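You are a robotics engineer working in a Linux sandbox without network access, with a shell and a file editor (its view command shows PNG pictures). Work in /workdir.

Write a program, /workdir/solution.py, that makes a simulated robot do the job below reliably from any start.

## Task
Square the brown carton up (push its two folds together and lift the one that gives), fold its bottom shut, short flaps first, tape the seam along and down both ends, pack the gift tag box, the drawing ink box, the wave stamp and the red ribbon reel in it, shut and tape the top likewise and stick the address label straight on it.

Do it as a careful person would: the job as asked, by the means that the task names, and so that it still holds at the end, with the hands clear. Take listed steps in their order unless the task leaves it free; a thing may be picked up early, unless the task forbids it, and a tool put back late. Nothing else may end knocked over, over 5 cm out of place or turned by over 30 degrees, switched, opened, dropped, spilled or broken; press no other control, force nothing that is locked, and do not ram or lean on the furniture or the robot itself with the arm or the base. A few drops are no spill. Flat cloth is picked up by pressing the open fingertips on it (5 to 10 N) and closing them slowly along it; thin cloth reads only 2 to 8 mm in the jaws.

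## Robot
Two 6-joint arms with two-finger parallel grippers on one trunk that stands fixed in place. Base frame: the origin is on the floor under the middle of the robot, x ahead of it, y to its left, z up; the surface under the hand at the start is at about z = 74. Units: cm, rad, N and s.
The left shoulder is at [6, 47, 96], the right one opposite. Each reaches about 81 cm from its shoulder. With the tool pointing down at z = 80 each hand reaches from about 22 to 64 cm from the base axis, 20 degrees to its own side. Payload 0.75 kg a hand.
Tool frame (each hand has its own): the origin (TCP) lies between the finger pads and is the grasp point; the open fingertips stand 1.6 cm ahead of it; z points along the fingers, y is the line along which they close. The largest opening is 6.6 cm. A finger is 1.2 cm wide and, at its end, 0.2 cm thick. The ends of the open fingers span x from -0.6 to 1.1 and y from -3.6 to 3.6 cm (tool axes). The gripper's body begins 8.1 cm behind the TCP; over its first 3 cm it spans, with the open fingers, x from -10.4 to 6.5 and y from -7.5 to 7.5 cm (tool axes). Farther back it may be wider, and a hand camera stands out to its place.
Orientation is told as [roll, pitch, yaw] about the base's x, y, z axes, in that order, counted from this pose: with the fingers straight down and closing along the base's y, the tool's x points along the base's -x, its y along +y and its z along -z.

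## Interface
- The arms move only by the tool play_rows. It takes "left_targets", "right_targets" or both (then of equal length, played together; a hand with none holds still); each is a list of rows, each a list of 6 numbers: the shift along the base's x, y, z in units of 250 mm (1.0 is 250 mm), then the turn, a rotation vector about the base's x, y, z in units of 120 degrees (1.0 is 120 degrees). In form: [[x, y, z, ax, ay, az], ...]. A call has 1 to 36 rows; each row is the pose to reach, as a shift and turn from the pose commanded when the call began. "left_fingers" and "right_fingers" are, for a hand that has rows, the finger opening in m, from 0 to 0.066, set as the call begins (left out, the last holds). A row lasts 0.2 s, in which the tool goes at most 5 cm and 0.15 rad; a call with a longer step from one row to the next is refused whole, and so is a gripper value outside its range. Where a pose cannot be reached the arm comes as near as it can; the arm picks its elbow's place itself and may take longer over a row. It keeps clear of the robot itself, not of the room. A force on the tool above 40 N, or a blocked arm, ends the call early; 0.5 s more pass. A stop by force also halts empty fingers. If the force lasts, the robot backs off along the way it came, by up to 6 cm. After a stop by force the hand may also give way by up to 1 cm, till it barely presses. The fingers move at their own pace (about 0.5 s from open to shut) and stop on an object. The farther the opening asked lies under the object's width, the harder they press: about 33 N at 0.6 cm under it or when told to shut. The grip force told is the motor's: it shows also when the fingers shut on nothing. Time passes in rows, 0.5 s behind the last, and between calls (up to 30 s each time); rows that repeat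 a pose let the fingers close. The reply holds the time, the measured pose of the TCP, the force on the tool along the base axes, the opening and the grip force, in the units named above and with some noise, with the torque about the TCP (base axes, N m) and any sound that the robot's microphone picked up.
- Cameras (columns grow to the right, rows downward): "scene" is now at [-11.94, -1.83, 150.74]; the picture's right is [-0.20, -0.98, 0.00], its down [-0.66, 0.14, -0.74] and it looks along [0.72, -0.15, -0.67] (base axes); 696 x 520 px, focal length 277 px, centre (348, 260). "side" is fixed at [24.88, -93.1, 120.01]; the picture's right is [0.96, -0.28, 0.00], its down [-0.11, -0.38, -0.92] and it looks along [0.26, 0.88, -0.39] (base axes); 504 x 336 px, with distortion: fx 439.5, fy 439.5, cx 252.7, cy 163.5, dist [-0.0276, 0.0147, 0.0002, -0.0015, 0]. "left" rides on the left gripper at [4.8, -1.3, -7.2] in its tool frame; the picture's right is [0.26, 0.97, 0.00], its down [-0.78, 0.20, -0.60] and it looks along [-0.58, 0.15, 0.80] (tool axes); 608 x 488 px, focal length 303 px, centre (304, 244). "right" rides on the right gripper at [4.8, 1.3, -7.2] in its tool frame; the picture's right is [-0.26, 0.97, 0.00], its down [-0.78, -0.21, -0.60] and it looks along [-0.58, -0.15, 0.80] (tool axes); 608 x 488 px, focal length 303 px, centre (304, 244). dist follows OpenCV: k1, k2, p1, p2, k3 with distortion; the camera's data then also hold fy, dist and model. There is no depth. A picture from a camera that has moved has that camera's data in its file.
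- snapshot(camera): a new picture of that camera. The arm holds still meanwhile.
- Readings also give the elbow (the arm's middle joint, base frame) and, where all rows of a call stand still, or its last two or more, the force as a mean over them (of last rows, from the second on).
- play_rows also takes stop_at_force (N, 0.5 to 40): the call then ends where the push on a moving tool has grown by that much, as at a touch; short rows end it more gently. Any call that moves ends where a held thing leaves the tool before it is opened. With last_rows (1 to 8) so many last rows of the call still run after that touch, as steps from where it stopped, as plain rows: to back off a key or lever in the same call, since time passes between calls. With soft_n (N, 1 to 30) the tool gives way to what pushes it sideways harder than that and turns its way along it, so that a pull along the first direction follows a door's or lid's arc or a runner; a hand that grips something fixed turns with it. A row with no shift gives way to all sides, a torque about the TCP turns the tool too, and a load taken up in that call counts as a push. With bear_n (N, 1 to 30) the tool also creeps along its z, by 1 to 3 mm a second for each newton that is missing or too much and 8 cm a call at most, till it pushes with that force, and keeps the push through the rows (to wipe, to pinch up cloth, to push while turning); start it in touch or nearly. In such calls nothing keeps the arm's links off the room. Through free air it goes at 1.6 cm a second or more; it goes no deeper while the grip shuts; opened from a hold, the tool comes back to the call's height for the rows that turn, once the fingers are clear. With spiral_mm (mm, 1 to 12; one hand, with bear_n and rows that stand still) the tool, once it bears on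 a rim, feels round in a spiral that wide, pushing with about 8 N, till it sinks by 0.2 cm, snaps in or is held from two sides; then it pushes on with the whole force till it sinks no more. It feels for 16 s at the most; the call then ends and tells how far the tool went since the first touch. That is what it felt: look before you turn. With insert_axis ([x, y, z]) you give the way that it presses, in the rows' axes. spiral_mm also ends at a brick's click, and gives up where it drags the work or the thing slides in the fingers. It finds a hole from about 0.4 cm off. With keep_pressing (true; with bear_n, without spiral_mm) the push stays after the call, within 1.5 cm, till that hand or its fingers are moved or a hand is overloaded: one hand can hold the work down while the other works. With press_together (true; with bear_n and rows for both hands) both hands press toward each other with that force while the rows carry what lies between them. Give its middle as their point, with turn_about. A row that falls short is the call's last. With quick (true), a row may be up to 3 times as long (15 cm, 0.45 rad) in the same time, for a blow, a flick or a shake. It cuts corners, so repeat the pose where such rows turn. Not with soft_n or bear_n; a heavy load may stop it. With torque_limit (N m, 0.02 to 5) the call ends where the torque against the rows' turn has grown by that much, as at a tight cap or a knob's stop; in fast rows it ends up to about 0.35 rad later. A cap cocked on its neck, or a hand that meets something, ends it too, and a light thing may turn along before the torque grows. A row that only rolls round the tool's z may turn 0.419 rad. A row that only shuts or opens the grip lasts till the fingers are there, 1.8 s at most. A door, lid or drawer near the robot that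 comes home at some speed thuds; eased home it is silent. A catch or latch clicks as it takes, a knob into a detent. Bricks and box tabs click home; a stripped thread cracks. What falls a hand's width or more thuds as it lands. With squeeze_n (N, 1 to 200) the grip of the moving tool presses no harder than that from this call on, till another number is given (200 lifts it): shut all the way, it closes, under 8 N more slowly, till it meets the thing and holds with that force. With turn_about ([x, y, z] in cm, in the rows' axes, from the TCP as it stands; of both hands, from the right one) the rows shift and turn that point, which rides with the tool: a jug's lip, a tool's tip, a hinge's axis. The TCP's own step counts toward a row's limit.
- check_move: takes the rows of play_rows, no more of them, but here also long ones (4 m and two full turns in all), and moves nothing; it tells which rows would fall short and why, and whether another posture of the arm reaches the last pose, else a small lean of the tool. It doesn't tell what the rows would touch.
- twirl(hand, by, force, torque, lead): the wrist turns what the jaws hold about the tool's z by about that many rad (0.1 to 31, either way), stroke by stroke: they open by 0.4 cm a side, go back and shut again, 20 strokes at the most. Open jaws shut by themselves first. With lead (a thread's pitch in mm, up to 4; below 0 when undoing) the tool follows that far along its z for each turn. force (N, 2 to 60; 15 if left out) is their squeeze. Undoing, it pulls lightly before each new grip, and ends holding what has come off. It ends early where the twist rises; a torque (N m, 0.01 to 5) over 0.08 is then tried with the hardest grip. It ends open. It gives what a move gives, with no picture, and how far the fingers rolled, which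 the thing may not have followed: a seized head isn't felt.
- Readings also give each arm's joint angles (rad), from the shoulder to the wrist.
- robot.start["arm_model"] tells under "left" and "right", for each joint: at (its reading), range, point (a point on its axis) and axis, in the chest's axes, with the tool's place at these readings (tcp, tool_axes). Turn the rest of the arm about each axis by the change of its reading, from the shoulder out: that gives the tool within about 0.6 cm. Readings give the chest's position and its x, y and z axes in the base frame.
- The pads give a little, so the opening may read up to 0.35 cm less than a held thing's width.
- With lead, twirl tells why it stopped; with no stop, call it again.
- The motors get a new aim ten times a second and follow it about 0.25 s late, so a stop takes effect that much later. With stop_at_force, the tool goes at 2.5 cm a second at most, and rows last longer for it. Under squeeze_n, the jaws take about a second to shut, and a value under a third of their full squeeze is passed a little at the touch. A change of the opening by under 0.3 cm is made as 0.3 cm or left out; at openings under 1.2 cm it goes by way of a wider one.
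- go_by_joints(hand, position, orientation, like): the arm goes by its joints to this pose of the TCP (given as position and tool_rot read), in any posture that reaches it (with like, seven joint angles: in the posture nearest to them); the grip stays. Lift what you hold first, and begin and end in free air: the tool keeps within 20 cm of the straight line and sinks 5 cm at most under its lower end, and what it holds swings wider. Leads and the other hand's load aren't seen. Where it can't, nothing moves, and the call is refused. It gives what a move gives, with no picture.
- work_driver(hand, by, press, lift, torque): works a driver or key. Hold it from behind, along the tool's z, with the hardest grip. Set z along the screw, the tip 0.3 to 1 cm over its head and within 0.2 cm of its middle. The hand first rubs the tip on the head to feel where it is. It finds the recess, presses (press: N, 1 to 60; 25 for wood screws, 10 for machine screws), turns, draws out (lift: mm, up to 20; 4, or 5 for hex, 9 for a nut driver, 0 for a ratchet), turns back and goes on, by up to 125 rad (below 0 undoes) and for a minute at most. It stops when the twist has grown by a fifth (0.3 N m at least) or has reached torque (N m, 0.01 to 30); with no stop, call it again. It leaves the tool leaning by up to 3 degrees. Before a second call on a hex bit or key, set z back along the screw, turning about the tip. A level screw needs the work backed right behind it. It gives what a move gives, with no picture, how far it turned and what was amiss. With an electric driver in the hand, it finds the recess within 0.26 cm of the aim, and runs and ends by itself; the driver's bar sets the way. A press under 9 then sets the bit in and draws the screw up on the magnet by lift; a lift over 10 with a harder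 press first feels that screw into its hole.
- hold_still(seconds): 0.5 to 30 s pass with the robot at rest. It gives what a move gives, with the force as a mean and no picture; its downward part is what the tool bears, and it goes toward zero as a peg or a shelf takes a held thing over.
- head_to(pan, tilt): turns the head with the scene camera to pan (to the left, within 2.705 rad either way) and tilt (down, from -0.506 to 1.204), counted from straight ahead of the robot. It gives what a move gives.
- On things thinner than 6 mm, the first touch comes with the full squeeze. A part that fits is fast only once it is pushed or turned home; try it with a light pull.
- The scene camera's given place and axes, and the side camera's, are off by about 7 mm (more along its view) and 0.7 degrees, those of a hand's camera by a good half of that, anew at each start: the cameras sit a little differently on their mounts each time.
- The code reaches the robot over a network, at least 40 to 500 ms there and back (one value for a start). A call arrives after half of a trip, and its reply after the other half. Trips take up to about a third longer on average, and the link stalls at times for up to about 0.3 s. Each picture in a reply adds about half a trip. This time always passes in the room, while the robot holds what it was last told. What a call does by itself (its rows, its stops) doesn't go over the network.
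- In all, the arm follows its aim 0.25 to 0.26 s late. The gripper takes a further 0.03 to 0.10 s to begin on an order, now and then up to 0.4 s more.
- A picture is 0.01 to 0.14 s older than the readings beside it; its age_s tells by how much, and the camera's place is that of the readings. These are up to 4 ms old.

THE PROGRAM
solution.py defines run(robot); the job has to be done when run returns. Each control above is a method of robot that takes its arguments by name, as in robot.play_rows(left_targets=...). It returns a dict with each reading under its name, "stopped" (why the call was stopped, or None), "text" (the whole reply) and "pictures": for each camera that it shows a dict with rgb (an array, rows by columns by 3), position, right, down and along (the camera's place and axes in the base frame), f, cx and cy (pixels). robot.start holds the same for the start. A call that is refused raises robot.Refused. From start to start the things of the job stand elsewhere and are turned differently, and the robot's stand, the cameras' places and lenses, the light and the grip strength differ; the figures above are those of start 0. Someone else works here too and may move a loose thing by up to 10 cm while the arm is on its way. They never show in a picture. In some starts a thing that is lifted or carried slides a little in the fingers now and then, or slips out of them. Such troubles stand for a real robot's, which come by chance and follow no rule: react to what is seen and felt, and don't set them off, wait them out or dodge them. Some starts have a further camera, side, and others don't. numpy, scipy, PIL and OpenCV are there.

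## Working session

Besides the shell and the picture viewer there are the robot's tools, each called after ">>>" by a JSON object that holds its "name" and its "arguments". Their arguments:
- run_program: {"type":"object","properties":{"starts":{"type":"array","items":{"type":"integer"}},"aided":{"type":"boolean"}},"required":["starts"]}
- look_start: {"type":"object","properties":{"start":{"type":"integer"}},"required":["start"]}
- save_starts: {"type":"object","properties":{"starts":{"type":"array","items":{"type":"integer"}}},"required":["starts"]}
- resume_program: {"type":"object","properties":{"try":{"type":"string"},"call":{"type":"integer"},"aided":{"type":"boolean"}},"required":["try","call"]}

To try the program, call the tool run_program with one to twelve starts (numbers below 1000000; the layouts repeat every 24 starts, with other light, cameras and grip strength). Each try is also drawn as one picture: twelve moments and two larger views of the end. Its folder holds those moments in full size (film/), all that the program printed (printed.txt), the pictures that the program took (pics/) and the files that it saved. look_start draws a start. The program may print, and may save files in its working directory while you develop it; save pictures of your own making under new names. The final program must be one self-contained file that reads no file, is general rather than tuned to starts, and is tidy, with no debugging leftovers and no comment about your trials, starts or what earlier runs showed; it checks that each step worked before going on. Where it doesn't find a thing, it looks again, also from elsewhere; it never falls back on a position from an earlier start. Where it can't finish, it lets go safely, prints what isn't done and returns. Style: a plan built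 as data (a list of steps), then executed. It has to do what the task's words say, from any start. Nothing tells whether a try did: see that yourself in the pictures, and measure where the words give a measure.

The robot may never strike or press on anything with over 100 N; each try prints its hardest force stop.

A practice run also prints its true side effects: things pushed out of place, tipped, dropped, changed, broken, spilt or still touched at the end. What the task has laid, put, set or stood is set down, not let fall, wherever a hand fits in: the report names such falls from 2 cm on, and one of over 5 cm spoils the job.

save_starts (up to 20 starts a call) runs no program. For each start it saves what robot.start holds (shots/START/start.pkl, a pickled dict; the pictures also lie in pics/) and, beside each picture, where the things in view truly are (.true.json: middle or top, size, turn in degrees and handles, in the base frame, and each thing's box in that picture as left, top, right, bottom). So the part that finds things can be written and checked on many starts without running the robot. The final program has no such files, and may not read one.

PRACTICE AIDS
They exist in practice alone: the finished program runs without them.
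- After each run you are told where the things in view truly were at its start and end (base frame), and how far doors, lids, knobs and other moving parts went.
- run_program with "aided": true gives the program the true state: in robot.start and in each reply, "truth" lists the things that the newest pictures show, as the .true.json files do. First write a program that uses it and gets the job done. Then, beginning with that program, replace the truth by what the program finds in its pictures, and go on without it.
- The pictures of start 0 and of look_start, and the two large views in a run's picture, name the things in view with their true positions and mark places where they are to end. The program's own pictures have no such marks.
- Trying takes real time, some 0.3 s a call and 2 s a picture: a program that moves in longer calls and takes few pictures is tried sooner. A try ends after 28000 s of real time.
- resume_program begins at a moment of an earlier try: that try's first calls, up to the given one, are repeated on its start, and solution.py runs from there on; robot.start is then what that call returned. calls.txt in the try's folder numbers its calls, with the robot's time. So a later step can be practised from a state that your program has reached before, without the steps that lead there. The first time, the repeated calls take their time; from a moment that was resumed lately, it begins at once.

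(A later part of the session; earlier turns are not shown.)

```bash
cd /workdir; cat src/f_handling.py src/z_plan.py dev/harness.py
```

```text
# ---------------------------------------------------------------- taking and setting down

GUN_GRIP = (vec(4.5, 0, -0.5), aim(0, 42, 180))
GUN_HULL = np.vstack([cuboid((-6.5, 24.7), (-4.4, 1), (-2.9, 2.9)), drum(12.6, 2.5, 5.3, (-2.9, 2.9), 8)])
GUN_WEIGHT = 4.4


def hand_points(width):
    fingers = [(x, side * y, TIP - d) for d in np.arange(0, 8.2, 1.35) for side in (1, -1)
               for x in (-0.35 - 0.15 * d, 0.85 + 0.25 * d) for y in (width / 2, width / 2 + 0.2 + 0.4 * d)]
    return np.vstack([fingers, cuboid((-2.2, 2.2), np.linspace(-8, 8, 7), (-7,)), cuboid((4, 6.5), (-3, 0, 3), (-7, -9))])


def obstacles(job, but=None):
    """Upright blocks around what stands on the table: (x, y, yaw), half length, half width, top."""
    blocks = [(place[:3], *(vec(*goods.size[:2]) / 2 * (0.9 if goods is REEL else 1)), place[3] + goods.size[2])
              for goods, place in job.places.items() if goods is not but and place is not None]
    blocks.append((job.label[:3] + level(job.label[2]) * 2.2, 7.5, 6.2, LABEL_HEIGHT + 0.5))
    if job.gun is not None:
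        blocks.append((job.gun + level(job.gun[2]) * 9 + level(job.gun[2] + 90) * 1.7, 15.7, 6.2, TABLE + 5.8))
    if job.tube is not None:
        blocks.append((job.tube[:3] + level(job.tube[2] - 90) * 7, 12.3, 17.2, TABLE + 1))
    return blocks


def clearance(points, blocks):
    least = 9.0
    for (x, y, yaw), half_length, half_width, top in blocks:
        local = (points - vec(x, y, top)) @ yawed(yaw)
        beyond = np.column_stack([abs(local[:, :2]) - (half_length, half_width), local[:, 2]])
        least = min(least, (np.linalg.norm(beyond.clip(0), axis=1) + beyond.max(1).clip(None, 0)).min())
    return least


def grasp_pose(goods, place, heading, tilt, beyond=0.0):
    """beyond: how far beyond the thing's middle the fingertips take it."""
    ahead = beyond + goods.depth / 2 * math.tan(math.radians(tilt))
    return tip_at(at_height(place, place[3] + goods.size[2] - goods.depth) + level(heading) * ahead, aim(heading, tilt))


def opening_for(goods):
    return min(WIDEST, goods.size[1] + 1.9)


def merit(job, hand, goods, place, heading, tilt):
    """How well a hand can come down around a thing; below 0 if it cannot."""
    pose = grasp_pose(goods, place, heading, tilt)
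    room, joints = job.arms[hand].posture_for([shifted(pose, UP * 7), pose])
    if room < 0.04:
        return -9.0
    clear = clearance(pose[0] + hand_points(opening_for(goods)) @ pose[1].T, obstacles(job, goods))
    return min(clear - 0.2, 1.0) + min(room, 0.3) * (clear > 0.2) * (joints[4] > 0) - abs(tilt - 20) * 0.004


def best_grasp(job, hand, goods, place, tilts=(20, 8, 30, 42)):
    """(merit, heading, tilt) of the best way to take a thing."""
    outward = heading_of(place[:3] - job.arms[hand].shoulder)
    headings = [wrap(place[2] + turn) for turn in range(0, 360, goods.period) if abs(wrap(place[2] + turn - outward)) < 125]
    return max((merit(job, hand, goods, place, heading, tilt) - abs(wrap(heading - outward)) * 0.001, heading, tilt)
               for heading in headings for tilt in tilts)


def search_goods(job, goods):
    """Look for a thing that is not where it was."""
    job.places[goods] = None
    for picture in views(job):
        for y in (0, -40, -80):
            job.places[goods] = find_goods(picture, goods, vec(48, y, 0, TABLE), 24)
            if job.places[goods] is not None:
                return
    raise Trouble(f'the {goods.name} is not to be seen')


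def pick(job, hand, goods, tilts=(20, 8, 30, 42), beyond=0.0):
    """Take a thing from the table, guided by the hand's camera."""
    arm = job.arms[hand]
    if job.places[goods] is None:
        search_goods(job, goods)
    for _ in range(5):
        planned = job.places[goods]
        worth, heading, tilt = best_grasp(job, hand, goods, planned, tilts)
        if worth < -1:
            raise Trouble(f'the {hand} hand cannot get at the {goods.name}')
        pose = grasp_pose(goods, planned, heading, tilt, beyond)
        job.travel({hand: [shifted(pose, UP * 9 - level(heading) * (6 - tilt / 10)), pose]}, job.floor, {hand: opening_for(goods)})
        for height, reach in ((goods.depth + 1.3, 13), (0, 3)):
            place = find_goods(job.look(hand), goods, job.places[goods], reach)
            if place is None: log('lost', goods.name, height)
            if place is None:
                search_goods(job, goods)
                break
            job.places[goods] = np.append(place[:3], TABLE)
            turn = 0 if goods is REEL else wrap(place[2] - heading, goods.period)
            log(goods.name, hand, 'worth', worth, round(heading), tilt, 'moved', place[:2] - planned[:2], round(turn), 'z', place[3] - 74, 'err', ti(goods.name) and place[:2] - ti(goods.name)[0][:2], ti(goods.name) and round(wrap(place[2] - ti(goods.name)[1], goods.period)))
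            if norm(place[:2] - planned[:2]) > 4 or abs(turn) > 20:
                break
            heading, place[3] = heading + turn, TABLE + np.clip(place[3] - TABLE, -0.4, 0.6)
            job.move({hand: shifted(grasp_pose(goods, place, heading, tilt, beyond), UP * height)}, speed=8)
            job.settle(hand, within=0.2)
        else:
            job.grip(hand, 0, 6, squeeze_n=16)
            log('   width', arm.width)
            if abs(arm.width - goods.size[1] + 0.15) > 0.5:
                raise Trouble(f'the {goods.name} is not rightly in the fingers ({arm.width} cm)')
            corners = goods_shape(goods)(vec(*place[:2], heading, place[3]))[0][1]
            arm.load = (corners - arm.pose[0]) @ arm.pose[1]
            job.held[hand], job.places[goods] = (goods, tilt, beyond), None
            job.shift(hand, UP * 2.5, speed=6)
            return
    raise Trouble(f'the {goods.name} does not stay where it is seen')


def check_hold(job, hand):
    if job.arms[hand].width < job.held[hand][0].size[1] - 1:
        raise Slipped(f'the {job.held[hand][0].name} has slipped')


def put(job, hand, place):
    """Set what a hand holds down on the table."""
    goods, tilt, beyond = job.held[hand]
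    pose = grasp_pose(goods, place, place[2], tilt, beyond)
    job.travel({hand: [shifted(pose, UP * 2), pose]}, job.floor - 2)
    check_hold(job, hand)
    job.settle(hand, within=0.4)
    job.move({hand: shifted(pose, -UP * 0.15)}, speed=4, hold=1)
    job.arms[hand].load, job.held[hand], job.places[goods] = None, None, place
    job.grip(hand, opening_for(goods), 3)
    job.shift(hand, UP * (goods.depth + 2), speed=8)


def room_for(job, goods, place):
    body = placed(cuboid(*(np.linspace(-size / 2, size / 2, 4) for size in goods.size[:2]), (-2,)), place, TABLE)
    return min(clearance(body, obstacles(job, goods)), body[:, 0].min() - job.edge)


def slide(job, ways, force):
    """Press with shut fingertips at the first pose of each way and drag what is under them along it."""
    job.travel({hand: [shifted(way[0], UP * 2)] + way for hand, way in ways.items()}, job.floor, dict.fromkeys(ways, 0))
    job.move({hand: way[0] for hand, way in ways.items()}, speed=4, push=dict.fromkeys(ways, -UP * force), hold=2)
    job.move({hand: way[1:] for hand, way in ways.items()}, speed=6, hold=2)
    job.move({hand: shifted(way[-1], UP * 2.5) for hand, way in ways.items()}, speed=8, push=dict.fromkeys(ways, NONE))


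def rake(job, goods):
    """Slide a thing that no hand can take to where one can."""
    place, options = job.places[goods], []
    top = at_height(place, place[3] + goods.size[2] + 0.2)
    for by in (level(heading) * distance for distance in (6, 10, 15) for heading in range(90, 271, 30)):
        target = place + np.append(by, 0)
        on_table = target[1] <= max(place[1], job.label[1] + 2)
        if not on_table or room_for(job, goods, target) < 0.5 or room_for(job, goods, (place + target) / 2) < -0.5:
            continue
        worth = max(best_grasp(job, hand, goods, target)[0] for hand in HANDS)
        for hand, tilt, turn in itertools.product(HANDS, (28, 38, 48), (0, -25, 25)):
            axes = aim(heading_of(top - job.arms[hand].shoulder) + turn, tilt)
            way = [tip_at(top + by * share, axes) for share in (0, 0.5, 1)]
            clear = min(clearance(tcp + hand_points(0) @ axes.T, obstacles(job, goods)) for tcp, _ in way)
            if clear > 0.3 and job.arms[hand].posture_for([shifted(way[0], UP * 6)] + way)[0] > 0.04:
                options.append((worth + min(clear, 1.5) * 0.3 - norm(by) * 0.01 - tilt * 0.003, hand, way, target))
    if not options:
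        raise Trouble(f'no hand can get at the {goods.name}')
    _, hand, way, target = max(options, key=lambda option: option[0])
    log('rake', goods.name, hand, place, target)
    job.park(OTHER[hand])
    slide(job, {hand: way}, 4)
    job.places[goods] = target


def free_place(job, hand, spots):
    """Of these spots, the first one with room for what a hand holds and where the right hand can take it again."""
    goods, tilt, _ = job.held[hand]
    options = []
    for rank, (x, y) in enumerate(spots):
        outward = heading_of(vec(x, y, 0) - job.arms[hand].shoulder)
        for turn in (0, -35, 35):
            place = vec(x, y, outward + turn, TABLE)
            worth = min(room_for(job, goods, place) - 0.5, merit(job, hand, goods, place, place[2], tilt))
            if worth > 0 and hand == 'left':
                worth = min(worth, best_grasp(job, 'right', goods, place, (20, 30))[0])
            if worth > 0.9:
                return place
            options.append((worth, -rank, turn, place))
    worth, _, _, place = max(options, key=lambda option: option[:3])
    if worth < -0.5:
        raise Trouble(f'there is no room for the {goods.name}')
    return place


def is_aside(job, goods):
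    return job.places[goods] is not None and job.places[goods][1] < -66


def shelf_spots(job):
    return [(job.edge + x, y) for x, y in ((7, -90), (19, -89), (7, -78), (19, -77), (8, -100), (28, -78))]


def move_aside(job, hands):
    """Carry the goods out of the carton's way to the right; what only the left hand reaches it brings to the middle."""
    for _ in range(16):
        for goods in GOODS:
            if job.places[goods] is None:
                search_goods(job, goods)
        waiting = [goods for goods in GOODS if not is_aside(job, goods)]
        if not waiting:
            return
        options = [(best_grasp(job, hand, goods, job.places[goods])[0], hand, goods) for hand in hands for goods in waiting]
        worth, hand, goods = max(options, key=lambda o: o[0] + 2 * (o[1] == 'right' and o[0] > 0.3))
        if worth < 0.3:
            if 'left' not in hands:
                return
            rake(job, goods)
            continue
        job.park(OTHER[hand])
        pick(job, hand, goods)
        middle = [(job.edge + x, y) for y in (1, 4, -2) for x in (8, 12, 5, 16, 20)]
        put(job, hand, free_place(job, hand, middle if hand == 'left' else shelf_spots(job)))
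    raise Trouble('the goods are still in the way')


def gun_grip(place):
    return at_height(place, GUN_MIDDLE) + yawed(place[2]) @ GUN_GRIP[0], yawed(place[2]) @ GUN_GRIP[1]


def take_gun(job):
    arm = job.right
    for _ in range(4):
        planned = job.gun
        pose = gun_grip(planned)
        job.travel({'right': [shifted(pose, UP * 8), pose]}, job.floor, {'right': 5.5})
        job.gun = find_gun(job.look('right'), planned, 12)
        t = SPY.fresh.get('blue tape gun')
        log('gun', planned, job.gun, t and (t['handles'], t['yaw']))
        if job.gun is None:
            job.gun = next((found for picture in views(job) if (found := find_gun(picture, planned, 16)) is not None), planned)
        elif norm(job.gun[:2] - planned[:2]) < 3.5:
            break
    else:
        raise Trouble('the tape gun is not to be found')
    pose = gun_grip(job.gun)
    job.move({'right': shifted(pose, UP * 3.5)}, speed=10)
    job.settle('right')
    job.move({'right': pose}, speed=6, hold=1)
    job.grip('right', 0, 5, squeeze_n=200)
    if not 1.6 < arm.width < 3.0:
        raise Trouble(f'the tape gun is not rightly in the fingers ({arm.width} cm)')
    if job.gun_home is None:
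        job.gun_home = job.gun
    arm.load, job.gun = (GUN_HULL - GUN_GRIP[0]) @ GUN_GRIP[1], None
    job.shift('right', UP * 4, speed=6, push={'right': UP * GUN_WEIGHT})


def lay_gun(job, place):
    pose = gun_grip(place)
    job.travel({'right': [shifted(pose, UP * 5), pose]}, job.floor - 2, push={'right': UP * GUN_WEIGHT})
    job.move({'right': shifted(pose, UP * 0.6)}, speed=4, push={'right': NONE}, hold=1)
    job.right.load, job.gun = None, place
    job.grip('right', 5.5)
    job.shift('right', UP * 6 - level(place[2]) * 2, speed=8)


def park_gun(job):
    take_gun(job)
    lay_gun(job, vec(job.edge + 12, -63, 0))


# ---------------------------------------------------------------- the plan

PLAN = [
    ('sight the cameras', sight_cameras),
    ('find the things', survey),
    ('move the tape gun aside', park_gun),
    ('move the near goods aside', move_aside, ('right',)),
    ('lay the flat carton out', lay_out_carton),
    ('move the other goods aside', move_aside, HANDS),
    ('square the carton up', square_carton),
    ('stand it on its top flaps', stand_up),
    ('turn its ends to the hands', bring_box, -12, -70, 1),
    ('fold the short bottom flaps', fold_short_flaps),
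    ('turn its sides to the hands', bring_box, -9, -29, 1),
    ('fold the long bottom flaps', fold_long_flaps),
]


def recover(job):
    for arm in job.arms.values():
        if arm.load is None:
            job.grip(arm.name, min(WIDEST, arm.width + 1.5))
    job.lift(HANDS, job.floor)


def execute(job, plan):
    for number, (what, act, *arguments) in enumerate(plan):
        for _ in range(2):
            try:
                act(job, *arguments)
                break
            except (Trouble, job.robot.Refused):
                recover(job)
        else:
            print('Not done:', what)
            return


def run(robot):
    execute(Job(robot), PLAN)


# ================= DEV HARNESS =================
import glob, pickle, os, traceback
np.set_printoptions(precision=1, suppress=True, linewidth=170)
STOP = None; FROM = None; EXTRA = None; QUIET = True
def freeze(o):
    if isinstance(o, Goods): return ('#goods', o.name)
    if isinstance(o, dict): return ('#dict', [(freeze(k), freeze(v)) for k, v in o.items()])
    if isinstance(o, (list, tuple, set)): return ('#' + type(o).__name__, [freeze(v) for v in o])
    if type(o).__name__ in globals() and hasattr(o, '__dict__'): return ('#obj', type(o).__name__, freeze(o.__dict__))
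    return o
def thaw(o):
    if not isinstance(o, tuple): return o
    if o[0] == '#goods': return next(g for g in globals().values() if isinstance(g, Goods) and g.name == o[1])
    if o[0] == '#dict': return {thaw(k): thaw(v) for k, v in o[1]}
    if o[0] == '#obj':
        x = object.__new__(globals()[o[1]]); x.__dict__.update(thaw(o[2])); return x
    return {'#list': list, '#tuple': tuple, '#set': set}[o[0]](thaw(v) for v in o[1])
class Spy:
    def __init__(s, robot):
        s.r = robot; s.start = robot.start; s.Refused = robot.Refused; s.n = 0; s.t = robot.start['t']; s.pics = 0
        s.truth = {t['name']: t for t in robot.start.get('truth', [])}; s.fresh = {}; s.shots = []; s.job = None; s.step = ''
    def __getattr__(s, name):
        def call(**k):
            r = getattr(s.r, name)(**k); s.n += 1; s.t = r.get('t', s.t)
            if r.get('stopped'): log('STOP', r['stopped'][:80])
            if r.get('heard') and 'rip' not in r['heard'] or 'snap' in str(r.get('heard')): log('heard', r['heard'])
            if name == 'snapshot':
                s.pics += 1; s.fresh = {t['name']: t for t in r.get('truth', [])}; s.truth.update(s.fresh)
                raw = {a: b for a, b in r['pictures'][k['camera']].items() if a != 'rgb'}
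                s.shots.append(dict(n=s.n, t=s.t, step=s.step, camera=k['camera'], raw=raw, truth=s.fresh, job=state(s.job)))
                pickle.dump(s.shots, open('shots.pkl', 'wb'))
            return r
        return call
def state(job): return freeze({k: v for k, v in job.__dict__.items() if k != 'robot'})
def log(*a):
    t = ' '.join([f'{SPY.t:.0f}'] + [str(np.round(x, 1) if isinstance(x, (float, np.ndarray)) else x) for x in a])
    t = re.sub(r' +', ' ', t).replace('[ ', '[').replace(' ]', ']')
    open('log.txt', 'a').write(t + '\n')
    if not QUIET or 'TROUBLE' in t: print(t)
def true_carton(T=None):
    T = {k[13:]: v for k, v in (SPY.fresh if T is None else T).items() if k.startswith('brown carton')}
    a = [T[k]['now'] for k in ('left wall', 'right wall') if k in T] + [180 - T[k]['now'] for k in ('back wall',) if k in T]
    th = math.radians(a[0]) if a else math.pi / 2
    e = vec(math.cos(th), -math.sin(th), 0); n = vec(math.sin(th), math.cos(th), 0)
    mid = {'front': -7 * e + vec(0, .175, 0), 'back': 7 * e - vec(0, .175, 0), 'left': vec(-10, 0, 0) - .175 * n, 'right': vec(10, 0, 0) + .175 * n}
    P = []
    for k, t in T.items():
        w = k.split()
        if k == '': P.append((mid['front'], t['centre']))
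        elif k.endswith('wall'): P.append((mid[w[0]], t['centre']))
        elif k.endswith('flap'): P.append((mid[w[0]] + UP * (5.07 if w[0] in ('front', 'back') else 4.68) * (1 if w[1] == 'top' else -1), t['pivot']))
    if len(P) < 3: return None
    A = np.array([p[0] for p in P]); B = np.array([p[1] for p in P], float)
    K = Rotation.align_vectors(B - B.mean(0), A - A.mean(0))[0].as_matrix(); c = B.mean(0) - K @ A.mean(0)
    return c, K, math.degrees(th), {''.join(x[0] for x in k.split()[:2]): round(t['now']) for k, t in sorted(T.items()) if k.endswith('flap')}
def tc(tag='', snap=False):
    if snap: SPY.snapshot(camera='scene')
    r = true_carton()
    if r: log(tag, 'TRUE c', r[0], 'ex', round(heading_of(r[1][:, 0]), 1), 'ez', str(np.round(r[1][:, 2], 2).tolist()), 'th', round(r[2]), ' '.join(f'{k}{v}' for k, v in r[3].items() if abs(v) > 4))
def ti(name):
    t = SPY.fresh.get(name)
    return (vec(*t['centre']), t['yaw'], t.get('tilt')) if t else None
def arms(tag='', hands=HANDS):
    log(tag, *[x for h in hands for a in [SPY.job.arms[h]] for x in (h[0].upper(), a.pose[0], 'd', a.pose[0] - a.goal[0], 'F', np.round(a.force), 'w', a.width)])
def run(robot):
    global SPY
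    SPY = Spy(robot); job = SPY.job = Job(SPY); first = 0; saved = []
    if robot.start['t'] > 0:
        for f in sorted(glob.glob('/workdir/runs/*/steps.pkl'), reverse=True):
            hit = [e for e in pickle.load(open(f, 'rb')) if -6 < e['t'] - SPY.t < 0.06 and all(norm(e['p'][h] - job.arms[h].pose[0]) < 0.15 for h in HANDS)]
            if hit:
                e = hit[-1]
                if FROM: e = ([x for x in hit if x['next'] == FROM] or hit)[0]
                job.__dict__.update(thaw(e['job'])); job.left, job.right = job.arms['left'], job.arms['right']; SPY.n = e['n']
                name = FROM or e['next']; first = [p[0] for p in PLAN].index(name) if name else len(PLAN); print('resumed', f[14:17], name); break
        else: print('NO STATE'); return
    def wrapped(i, what, act):
        def go(job, *a):
            SPY.step = what
            try: act(job, *a)
            except (Trouble, robot.Refused) as e:
                log('TROUBLE in', what, ':', str(e)[:150], [f.name + ':' + str(f.lineno) for f in traceback.extract_tb(e.__traceback__)[1:4]]); raise
            saved.append(dict(t=SPY.t, n=SPY.n, p={h: job.arms[h].pose[0] for h in HANDS}, job=state(job), next=PLAN[i + 1][0] if i + 1 < len(PLAN) else None))
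            pickle.dump(saved, open('steps.pkl', 'wb')); log(f'#{SPY.n} {what}')
        return go
    last = [p[0] for p in PLAN].index(STOP) + 1 if STOP else len(PLAN)
    execute(job, [(p[0], wrapped(i, p[0], p[1]), *p[2:]) for i, p in enumerate(PLAN)][first:last])
    if EXTRA: EXTRA(job)
    print('pictures', SPY.pics, 'last step:', SPY.step, SPY.n)
```

```bash
cd /workdir; cat src/g_carton.py; cat tmp/lib.py tmp/mock.py tmp/sub.py tmp/v.py tmp/t.py
```

```text
# ---------------------------------------------------------------- squaring the carton

FLAT_HEADING = 18.0


def on_flat(tube, along, across, z=TABLE + 0.8):
    return placed(vec(along, across, 0), tube, z)


def lay_out_carton(job):
    """Slide the flat carton to where both hands reach its folds, pressing on it with the fingertips."""
    wanted = vec(max(42.5, job.edge + 8.5), -16.5, FLAT_HEADING)
    for _ in range(7):
        job.park()
        tube = find_flat_carton(job.look())
        if tube is None:
            raise Trouble('the flat carton is not to be seen')
        job.tube = tube
        distance, turn = norm(tube[:2] - wanted[:2]), wanted[2] - tube[2]
        log('flat', tube); tc()
        if distance < 1.8 and abs(turn) < 6:
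            return
        stages = [tube[:3] + (wanted - tube[:3]) * share for share in np.linspace(0, 1, 5)]
        spots = {'left': (-3, 6, -62, 42), 'right': (-3, -16, 45, 25)}
        ways = {hand: [tip_at(on_flat(stage, along, across), aim(heading, tilt)) for stage in stages]
                for hand, (along, across, heading, tilt) in spots.items()}
        if job.left.posture_for(ways['left'])[0] < 0.05 or distance > 5:
            ways = {'right': [tip_at(on_flat(vec(*stage[:2], tube[2]), 0, -7), aim(45, 25)) for stage in stages]}
        slide(job, ways, 7)
    raise Trouble('the flat carton does not slide into place')


def touch_table(job, poses):
    """Lower each hand from above its pose till it stands on the table, and correct its height by that."""
    depth = dict.fromkeys(poses, -0.5)
    job.move({hand: shifted(pose, UP * 0.5) for hand, pose in poses.items()}, speed=3, hold=1)
    sinking = list(poses)
    while sinking:
        before = {hand: job.arms[hand].pose[0][2] for hand in sinking}
        for hand in sinking:
            depth[hand] += 0.45
        job.move({hand: shifted(poses[hand], -UP * depth[hand]) for hand in sinking}, speed=2.5, hold=1)
        sinking = [hand for hand in sinking if before[hand] - job.arms[hand].pose[0][2] > 0.15 or depth[hand] < 0]
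        if max(depth.values()) > 2.5:
            raise Trouble('the table is not felt')
    log('touch', *[(h, round(depth[h], 1), round(poses[h][0][2] - job.arms[h].pose[0][2], 2)) for h in poses])
    for hand, pose in poses.items():
        arm = job.arms[hand]
        ray = arm.pose[0] - job.scene_eye
        arm.seen_off(ray / ray[2] * (pose[0][2] - arm.pose[0][2] - 0.1))
    job.move(poses, speed=3, push=dict.fromkeys(poses, -UP * 2))


def fold_point(tube, angle):
    """The outside of the right fold when the side walls stand at this angle."""
    across = -LENGTH / 2 - WIDTH * cosd(angle) - np.interp(angle, (0, 90, 150), (0.3, 0.2, 0))
    return on_flat(tube, 0, across, TABLE + BOARD + WIDTH * sind(angle) + np.interp(angle, (2, 40, 90), (-0.1, 0.2, 0.35)))


def fold_pose(tube, angle, width, clear=0.0):
    """The right hand with its front fingertip at that fold; the rear finger stands below it."""
    leftward = level(tube[2] + 90)
    tilt = np.interp(angle, (40, 80, 110, 150), (32, 40, 40, 22))
    front = leftward * cosd(tilt) + UP * sind(tilt)
    outward = UP * sind(min(angle, 110)) - leftward * cosd(min(angle, 110))
    return tip_at(fold_point(tube, angle) - front * (width / 2 + 0.1) + outward * clear, aim(tube[2] + 90, tilt, -90))


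def find_tube(job, angles):
    picture = job.look()
    fits = [locate(picture, tube_shape, np.append(job.tube[:3], angle), 7, (-6, 0, 6), (2, 2, 5, 10)) for angle in angles]
    fit = max(fits, key=lambda fit: fit.edges * fit.fill)
    log('tube', fit.values, fit.edges, fit.fill, fit.shown); tc()
    if not fit.good:
        raise Trouble('the carton is not to be seen')
    job.tube = fit.values
    job.floor = max(LOW_FLOOR, TABLE + WIDTH * sind(min(job.tube[3], 90)) + 4)


def open_carton(job):
    """Push the two folds together and lift the right one till the side walls stand."""
    tube = job.tube
    leftward, left_fold = level(tube[2] + 90), on_flat(tube, 0, LENGTH / 2, TABLE)
    stop = tip_at(left_fold + leftward * 0.4 + UP * 0.1, aim(tube[2] - 90, 31, -90))
    first = fold_pose(tube, 2, 1.3)
    first = shifted(first, UP * (TABLE + TIP * cosd(32) + 0.85 * sind(32) - first[0][2]))
    outside = {'left': shifted(stop, leftward * 1.7), 'right': shifted(first, -leftward * 1.7)}
    job.travel({'left': [shifted(outside['left'], UP * 2), stop],
                'right': [shifted(outside['right'], UP * 2)] + [fold_pose(tube, angle, 2.4) for angle in (10, 60, 110, 150)]},
               LOW_FLOOR, {'left': 0, 'right': 1.3})
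    job.settle(*HANDS, within=0.4)
    touch_table(job, outside)
    job.move({'left': stop, 'right': first}, speed=2, hold=1, push={'left': -leftward * 3 - UP * 2, 'right': leftward * 3 - UP})
    job.stay(HANDS, 6, push={'left': -leftward * 17 - UP * 2, 'right': leftward * 17})
    arms('squeezed'); tc(snap=True)
    job.floor = TABLE + WIDTH + 4
    for angle, force, speed in ((7, 17, 2), (14, 13, 2.5), (25, 11, 3), (40, 9, 4), (55, 7, 4), (75, 6, 4)):
        width = 1.3 if angle < 50 else 2.4
        push = unit(left_fold - fold_point(tube, angle)) * force
        job.move({'left': stop, 'right': fold_pose(tube, angle, width)}, speed=speed, hold=1,
                 push={'left': -at_height(push, 0) - UP * 2, 'right': push}, fingers={'right': width})
        arms(f'{angle}'); tc(snap=angle in (14, 40, 75)) if angle in (14, 40, 75) else 0
    job.move({'left': [shifted(stop, leftward + UP * 0.5), shifted(stop, leftward * 12 + UP * 12)]}, speed=10, push={'left': NONE})


def bend_over(job, angle, farthest):
    """With the right hand on its fold, bend the carton past square and let it spring back."""
    tube = job.tube
    leftward = level(tube[2] + 90)
    for stage in np.linspace(angle, farthest, 6)[1:]:
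        push = leftward * np.interp(stage, (100, 125), (2.5, 0)) - UP * np.interp(stage, (100, 135), (6, 2))
        job.move({'right': fold_pose(tube, stage, 2.4)}, speed=5, push={'right': push})
    job.stay(['right'], 4)
    arms('over', ['right']); tc(snap=True)
    job.move({'right': [fold_pose(tube, stage, 2.4, clear) for stage, clear in ((130, 0.5), (115, 1), (100, 1.8), (85, 3), (80, 6))]},
             speed=7, push={'right': NONE})


def square_carton(job):
    farthest = 146.0
    job.park()
    find_tube(job, (2, 25, 55, 85))
    for _ in range(7):
        angle = job.tube[3]
        if 87.5 < angle < 97:
            return
        if angle < 45:
            open_carton(job)
            angle = 75
        else:
            way = [fold_pose(job.tube, angle, 2.4, clear) for clear in (3, 0)] + [fold_pose(job.tube, farthest, 2.4)]
            job.travel({'right': way}, job.floor, {'right': 2.4})
            job.settle('right')
            job.move({'right': way[1]}, speed=3, push={'right': -UP * 5})
        bend_over(job, angle, farthest)
        job.park()
        find_tube(job, (2, 25, 55, 85))
        if job.tube[3] > 70:
            farthest = min(165, farthest + (90.5 - job.tube[3]) / 0.75)
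    raise Trouble('the carton does not stay square')


# ---------------------------------------------------------------- turning the carton

ON_FLAPS, ON_BOTTOM, HALF_HEIGHT = TABLE + 12.1, TABLE + 5.25, 5.25


@dataclass
class Box:
    """The standing carton; folds as in box_shape."""
    middle: np.ndarray
    heading: float
    skew: float = 0.0
    folds: np.ndarray = field(default_factory=lambda: np.zeros(4))

    @property
    def along(self):
        return level(self.heading)

    @property
    def across(self):
        return level(self.heading + 90)

    @property
    def top(self):
        return self.middle + UP * HALF_HEIGHT


def find_box(job, park=HANDS):
    box = job.box
    if park:
        job.park(*park)
    guess = vec(*box.middle[:2], box.heading, box.skew, *box.folds)
    fit = locate(job.look(), box_shape(box.middle[2]), guess, 12, range(-30, 31, 6), (2, 2, 6, 2, 6, 6, 6, 6))
    log('box', fit.values, fit.edges, fit.fill, fit.shown); tc()
    if not fit.good:
        raise Trouble('the carton is not to be seen')
    job.box = Box(at_height(fit.values, box.middle[2]), fit.values[2], fit.values[3], fit.values[4:])
    job.floor = box.middle[2] + LONG_HINGE + FLAP * max(map(cosd, job.box.folds)) + 2.5
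    return job.box


def work_spot(job, y):
    return vec(max(43.5, job.edge + 10.5), y, 0)


def stand_up(job):
    """Take the carton by its end walls and turn it a quarter, so that its bottom flaps point up."""
    tube = job.tube
    heading = tube[2] + 90
    leftward = level(heading)
    middle = on_flat(tube, 0, -WIDTH / 2 * cosd(tube[3]), TABLE + BOARD + WIDTH / 2)

    def hands(at, turn, clear=0.0):
        touch = at + about(leftward, turn) @ UP * 1.8
        return {'right': tip_at(touch - leftward * (10.6 + clear), aim(heading, 90, 90 + turn)),
                'left': tip_at(touch + leftward * (10.6 + clear), aim(heading + 180, 78))}

    high, end = at_height(middle, ON_FLAPS + 4.4), at_height(work_spot(job, -12), ON_FLAPS - 0.2)
    carry = [hands(high, turn) for turn in range(0, 91, 15)] + [hands(end + UP * 2.7, 90)]
    job.travel(each_hand([hands(middle + UP * 4, 0, 5), hands(middle, 0)] + carry), job.floor, {'left': 0, 'right': WIDEST})
    job.move(hands(middle, 0, 3), speed=8)
    job.settle(*HANDS)
    job.move(hands(middle, 0, 0.3), speed=4)
    job.move(hands(middle, 0), hold=4, push={'right': leftward * 4.5, 'left': -leftward * 4.5})
    arms('squeezed'); tc(snap=True)
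    job.move(each_hand(carry), speed=7)
    job.move(hands(end, 90), speed=4, hold=1)
    job.move(hands(end, 90, 1), hold=2, push=dict.fromkeys(HANDS, NONE))
    job.move(hands(end, 90, 5), speed=7)
    job.box, job.tube, job.floor = Box(at_height(end, ON_FLAPS), heading - 180), None, ON_FLAPS + 15
    find_box(job)


def each_hand(pairs):
    return {hand: [pair[hand] for pair in pairs] for hand in pairs[0]}


def swing(job, spot, heading, flap):
    """Pinch a standing flap and slide the carton to a spot and a heading."""
    box = job.box
    outward = (box.across, -box.across, box.along, -box.along)[flap]
    hinge = outward * (WIDTH / 2 + BOARD / 2 if flap < 2 else LENGTH / 2 + BOARD / 2) + UP * (LONG_HINGE if flap < 2 else SHORT_HINGE)
    fold = box.folds[flap]
    rise = UP * cosd(fold) - outward * sind(fold)
    shift, turn = at_height(spot - box.middle, 0), heading - box.heading
    ways = [[(box.middle + shift * share + yawed(turn * share) @ (hinge + rise * (FLAP - 1.5)),
              yawed(turn * share) @ aim(heading_of(outward), fold, roll)) for share in np.linspace(0, 1, 7)] for roll in (90, -90)]
    way = max(ways, key=lambda way: job.right.posture_for(way)[0])
    job.travel({'right': [shifted(way[0], rise * 4.5)] + way}, job.floor, {'right': 4.5})
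    job.settle('right')
    job.move({'right': way[0]}, speed=8)
    job.grip('right', 0, 4, squeeze_n=200)
    log('pinch', job.right.width)
    if not 0.05 < job.right.width < 0.8:
        raise Trouble('the flap is not in the fingers')
    job.move({'right': way[1:]}, speed=8, spin=0.5, hold=1)
    job.settle('right', within=0.5)
    job.grip('right', 3, 2)
    job.shift('right', yawed(turn) @ rise * 5)
    job.box = Box(box.middle + shift, heading, box.skew, box.folds)


def bring_box(job, y, heading, flap):
    for _ in range(4):
        box = find_box(job)
        if norm((box.middle - work_spot(job, y))[:2]) < 1.8 and abs(box.heading - heading) < 5:
            return
        swing(job, work_spot(job, y), heading, flap)
    raise Trouble('the carton does not come into place')


# ---------------------------------------------------------------- folding

def fold_pair(job, leftward, half, hinge, first, force, left_turn):
    """Fold two opposite flaps in at once, so that the carton stays where it is."""
    inward = {'right': leftward, 'left': -leftward}
    axes = {'right': aim(heading_of(leftward), 52), 'left': aim(heading_of(-leftward) + left_turn, 52)}

    def hands(angle, clear=0.4):
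        return {hand: tip_at(job.box.middle + UP * (hinge + 5.3 * cosd(angle) + clear * sind(angle))
                             + inward[hand] * (5.3 * sind(angle) - clear * cosd(angle) - half), axes[hand]) for hand in HANDS}

    job.travel(each_hand([hands(first, 3), hands(45), hands(92)]), job.floor, {'right': WIDEST, 'left': 0 if left_turn else WIDEST})
    job.settle(*HANDS)
    job.move(hands(first), speed=6)
    for angle in [*np.arange(75, first, -15)[::-1], 92]:
        job.move(hands(angle), speed=4, hold=1, push={hand: (inward[hand] * cosd(angle) - UP * sind(angle)) * force for hand in HANDS})
        for _ in range(3 * (angle < 90)):
            if max((arm.goal[0] - arm.pose[0]) @ inward[hand] for hand, arm in job.arms.items()) < 0.5:
                break
            for arm in job.arms.values():
                arm.trim = arm.trim + 0.9 * np.clip(arm.goal[0] - arm.pose[0], -1.5, 1.5)
            job.stay(HANDS, 2)
        for arm in job.arms.values():
            arm.trim = arm.trim * np.interp(angle, (30, 45, 60, 75), (1, 0.75, 0.5, 0))
    job.stay(HANDS, 12)
    arms('folded'); tc(snap=True)
    job.move(each_hand([hands(70, 1.5), hands(45, 2)]), speed=8, push=dict.fromkeys(HANDS, NONE))


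def crease(job, end):
    """Straddle an end wall and pinch its half-folded flap far down, so that it springs back to level."""
    box = job.box
    inward = -box.along * end
    hinge = box.middle - inward * (LENGTH + BOARD) / 2 + UP * SHORT_HINGE + box.across * 1.2

    def pose(width, height):
        return tip_at(hinge + inward * (width / 2 - 0.2 - max(0, width - 4.5)) + UP * height, aim(box.heading + 90, 8))

    job.travel({'right': [pose(5.5, 6), pose(5.5, -3.5)]}, job.floor, {'right': 5.5})
    job.settle('right')
    job.move({'right': pose(5.5, -3.5)}, speed=6)
    for width, rows in ((3.8, 2), (2.3, 10), (5.5, 1)):
        job.move({'right': pose(width, -3.5)}, fingers={'right': width}, hold=rows, squeeze_n=14)
        if width < 3: arms('crease', ['right']); tc(snap=True)
    job.move({'right': pose(5.5, 7)}, speed=10)


def fold_short_flaps(job):
    box = job.box
    fold_pair(job, -box.along, (LENGTH + BOARD) / 2, SHORT_HINGE, min(0, *box.folds[2:]), 2, 0)
    box.folds[2:] = 52
    find_box(job)
    for end in (1, -1):
        crease(job, end)
    job.box.folds[2:] = 90
    find_box(job)


def fold_long_flaps(job):
    box = job.box
    fold_pair(job, box.across, (WIDTH + BOARD) / 2, LONG_HINGE, min(0, *box.folds[:2]), 5, 25)
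    box.folds[:2] = 50
    find_box(job)
import glob,json,pickle,time,sys
for f in sorted(glob.glob('/workdir/src/*.py')): exec(compile(open(f).read(),f,'exec'))
np.set_printoptions(precision=2,suppress=True,linewidth=170)
def load(png):
    j=json.load(open(png[:-4]+'.json')); j['rgb']=cv2.imread(png)[...,::-1]; return j
def truth(s):
    T={}
    for f in glob.glob(f'/workdir/shots/{s}/pics/*.true.json'):
        t=json.load(open(f))
        for e in (t if isinstance(t,list) else t.get('things',t)): T[e['name']]=e
    return T
def draw(pic,parts,sc=3,pad=12,size=None,im=None,text=''):
    px=np.vstack([pic.project(p) for _,p in parts]); lo=np.floor(px.min(0)-pad).astype(int); hi=np.ceil(px.max(0)+pad).astype(int)
    if size:
        m=(lo+hi)//2; r=int((hi-lo).max()/2); lo=m-r; hi=m+r; sc=size/(2*r)
    src=(pic.rgb if im is None else np.dstack([im*255]*3))[...,::-1]
    M=np.float32([[sc,0,(-lo[0])*sc],[0,sc,(-lo[1])*sc]]); o=cv2.warpAffine(np.ascontiguousarray(src),M,(size,size) if size else tuple(((hi-lo)*sc).astype(int)),flags=cv2.INTER_CUBIC)
    o=(255*(o.clip(0,255)/255)**.75).astype(np.uint8)
    for n,rows in outline_samples(pic,parts).items():
        P=px[rows[:,0].astype(int)]*(1-rows[:,2:3])+px[rows[:,1].astype(int)]*rows[:,2:3]
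        for p in P: cv2.circle(o,tuple(((p-lo)*sc).round().astype(int).tolist()),0 if size and size<200 else 1,(255,0,255),-1)
    cv2.putText(o,text,(2,11),0,.38,(0,255,255),1)
    return o
def grid(ims,n,f='/workdir/tmp/m.png'):
    h=max(i.shape[0] for i in ims); w=max(i.shape[1] for i in ims)
    ims=[np.pad(i,((0,h-i.shape[0]),(0,w-i.shape[1]),(0,0))) for i in ims]; ims+=[ims[0]*0]*(-len(ims)%n)
    cv2.imwrite(f,np.vstack([np.hstack(ims[i:i+n]) for i in range(0,len(ims),n)]))
exec(open('/workdir/dev/harness.py').read())
def rundir(r,s=None):
    L=sorted(glob.glob('/workdir/runs/%s_start%s'%('*' if r=='l' else '%03d'%int(r),'*' if s is None else s)))
    return L[-1]
def shots(r,s=None,cam=None,step=None):
    d=rundir(r,s); S=pickle.load(open(d+'/shots.pkl','rb')); fs=sorted(f for f in glob.glob(d+'/pics/*.png') if not f.split('/')[-1].startswith('000'))
    for e,f in zip(S,fs[-len(S):] if len(fs)>len(S) else fs): e['file']=f
    return [e for e in S if (cam is None or e['camera']==cam) and (step is None or step in e['step'])]
def replay(e):
    class Rb:
        def snapshot(s,camera):
            return dict(pictures={camera:dict(e['raw'],rgb=cv2.imread(e['file'])[...,::-1])})
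    job=object.__new__(Job); job.__dict__.update(thaw(e['job'])); job.left,job.right=job.arms['left'],job.arms['right']; job.robot=Rb()
    return job,job.look(e['camera'])
def log(*a): print(*[np.round(x,1) if isinstance(x,(float,np.ndarray)) else x for x in a])
np.set_printoptions(precision=2)
exec(open('/workdir/tmp/lib.py').read())
class Refused(Exception): pass
class Mock:
    """kinematics only"""
    Refused=Refused
    def __init__(m,s):
        m.start=pickle.load(open(f'/workdir/shots/{s}/start.pkl','rb')); m.r=dict(m.start); m.A={h:Arm(h) for h in HANDS}; m.t=0; m.calls=0; m.gbj=0; m.cmd={}
        for h,a in m.A.items(): a.read(m.start); m.cmd[h]=a.pose
        m.width=lambda h,w: w; m.least=9
    def reply(m):
        m.calls+=1
        for h,a in m.A.items():
            m.r[h+'_position']=a.pose[0]; m.r[h+'_tool_rot']=Rotation.from_matrix(a.pose[1]@TOOL_DOWN).as_euler('xyz'); m.r[h+'_joint angles']=np.insert(a.joints,2,0)
        m.r['t']=m.t; return dict(m.r)
    def play_rows(m,**k):
        for h,a in m.A.items():
            if h+'_targets' in k:
                p,R=m.cmd[h]; last=(p,R)
                for row in k[h+'_targets']:
                    pose=(p+vec(*row[:3])*25,exp_rot(vec(*row[3:])*math.pi/1.5)@R); g=gap(last,pose); assert g[0]<=5 and g[1]<=.15,g; last=pose
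                    q=a.nearest(pose,a.joints)
                    if q is None or min((q-LOW_STOPS+vec(0,0,.15,0,0,0)).min(),(HIGH_STOPS-q).min())<0: raise Trouble(f'MOCK limit {h} {pose[0]} {q}')
                    a.joints=q
                a.pose=m.cmd[h]=pose; n=len(k[h+'_targets'])
                if h+'_fingers' in k: m.r[h+'_gripper_width']=m.width(h,k[h+'_fingers']*100)
        m.t+=n*.2+.7; return m.reply()
    def go_by_joints(m,hand,position,orientation,like):
        a=m.A[hand]; a.pose=m.cmd[hand]=(vec(*position),Rotation.from_euler('xyz',orientation).as_matrix()@TOOL_DOWN); a.joints=a.nearest(a.pose,np.delete(like,2)); m.gbj+=1; m.t+=3; return m.reply()
    def head_to(m,**k): return m.reply()
    def hold_still(m,seconds): m.t+=seconds; return m.reply()
Job.look=lambda job,camera='scene': None
Job.settle=lambda *a,**k: None
def mockjob(s):
    global SPY
    m=Mock(s); job=Job(m); T=truth(s); SPY=m; m.fresh={}; m.job=job
    job.edge=front_edge(Picture(m.start['pictures']['scene'])); job.edge=min(job.edge,35)
    job.places={g:vec(*T[g.name]['centre'][:2],T[g.name]['yaw'],TABLE) for g in GOODS}
    t=T.get('address label',dict(centre=[62,9],yaw=-90)); job.label=vec(*t['centre'][:2],t['yaw']+90,LABEL_HEIGHT)
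    c,K,_,_=true_carton(T); job.tube=vec(*(c+K[:,0]*-7)[:2],heading_of(K[:,0])+90,2)
    t=T.get('blue tape gun'); job.gun=vec(*t['handles'][0][:2],t['yaw']) if t else vec(46,-54,10)
    return job,m
def sub(p,*pairs):
    p='/workdir/'+p; s=open(p).read()
    for a,b in zip(pairs[::2],pairs[1::2]):
        assert a in s,(p,a)
        s=s.replace(a,b)
    open(p,'w').write(s)
def cut(p,a,b,new):
    p='/workdir/'+p; s=open(p).read(); i=s.index(a); j=s.index(b,i+1) if b else len(s)
    open(p,'w').write(s[:i]+new+s[j:])
import sys,glob
exec(open('/workdir/tmp/up.py').read())
# usage: v.py run cam cols scale [crop x0,y0,x1,y1|-] [first] [last] [step]
run=sorted(glob.glob('/workdir/runs/*'))[-1] if sys.argv[1]=='l' else glob.glob('/workdir/runs/%03d_*'%int(sys.argv[1]))[0]
fs=sorted(f for c in sys.argv[2].split(',') for f in glob.glob(f'{run}/pics/*_{c}.png'))
fs=[f for f in fs if not f.split('/')[-1].startswith('000')]
if len(sys.argv)>6: fs=eval('fs['+sys.argv[6]+']') if ':' in sys.argv[6] else [fs[int(i)] for i in sys.argv[6].split(',')]
sc=float(sys.argv[4]); ims=[]
for f in fs:
    im=cv2.imread(f)
    if 'left' in f.split('/')[-1] or 'right' in f.split('/')[-1]: im=cv2.rotate(im,cv2.ROTATE_180)
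    if len(sys.argv)>5 and sys.argv[5]!='-':
        c=list(map(int,sys.argv[5].split(','))); im=im[c[1]:c[3],c[0]:c[2]]
    im=cv2.resize(im,None,fx=sc,fy=sc,interpolation=cv2.INTER_CUBIC if sc>1 else cv2.INTER_AREA)
    im=(255*(im/255.)**0.75).astype(np.uint8)
    cv2.putText(im,f.split('/')[-1][:-4],(3,12),0,0.4,(0,255,255),1); ims.append(im)
M=grid(ims,int(sys.argv[3])); cv2.imwrite('/workdir/tmp/m.png',M); print(run,len(ims),M.shape)
exec(open('/workdir/tmp/mock.py').read())
log=tc=arms=lambda *a,**k: None
def touch_table(job,p): job.move(p)
def find_tube(job,a): job.tube[3]=next(A)
def find_box(job,park=HANDS): job.park(); return job.box
for edge,hd in ((28,18),(35,18),(36.7,12),(28,24)):
    job,m=mockjob(0); job.edge=edge; job.tube=vec(max(42.5,edge+8.5)+1,-17.5,hd,2); A=iter((2,80,90)); m.width=lambda h,w:max(w,.3)
    try:
        for p in PLAN[6:]: p[1](job,*p[2:]); O=p[0]
        print('ok',m.t,m.gbj)
    except Trouble as e: print(edge,hd,p[0],e)
```

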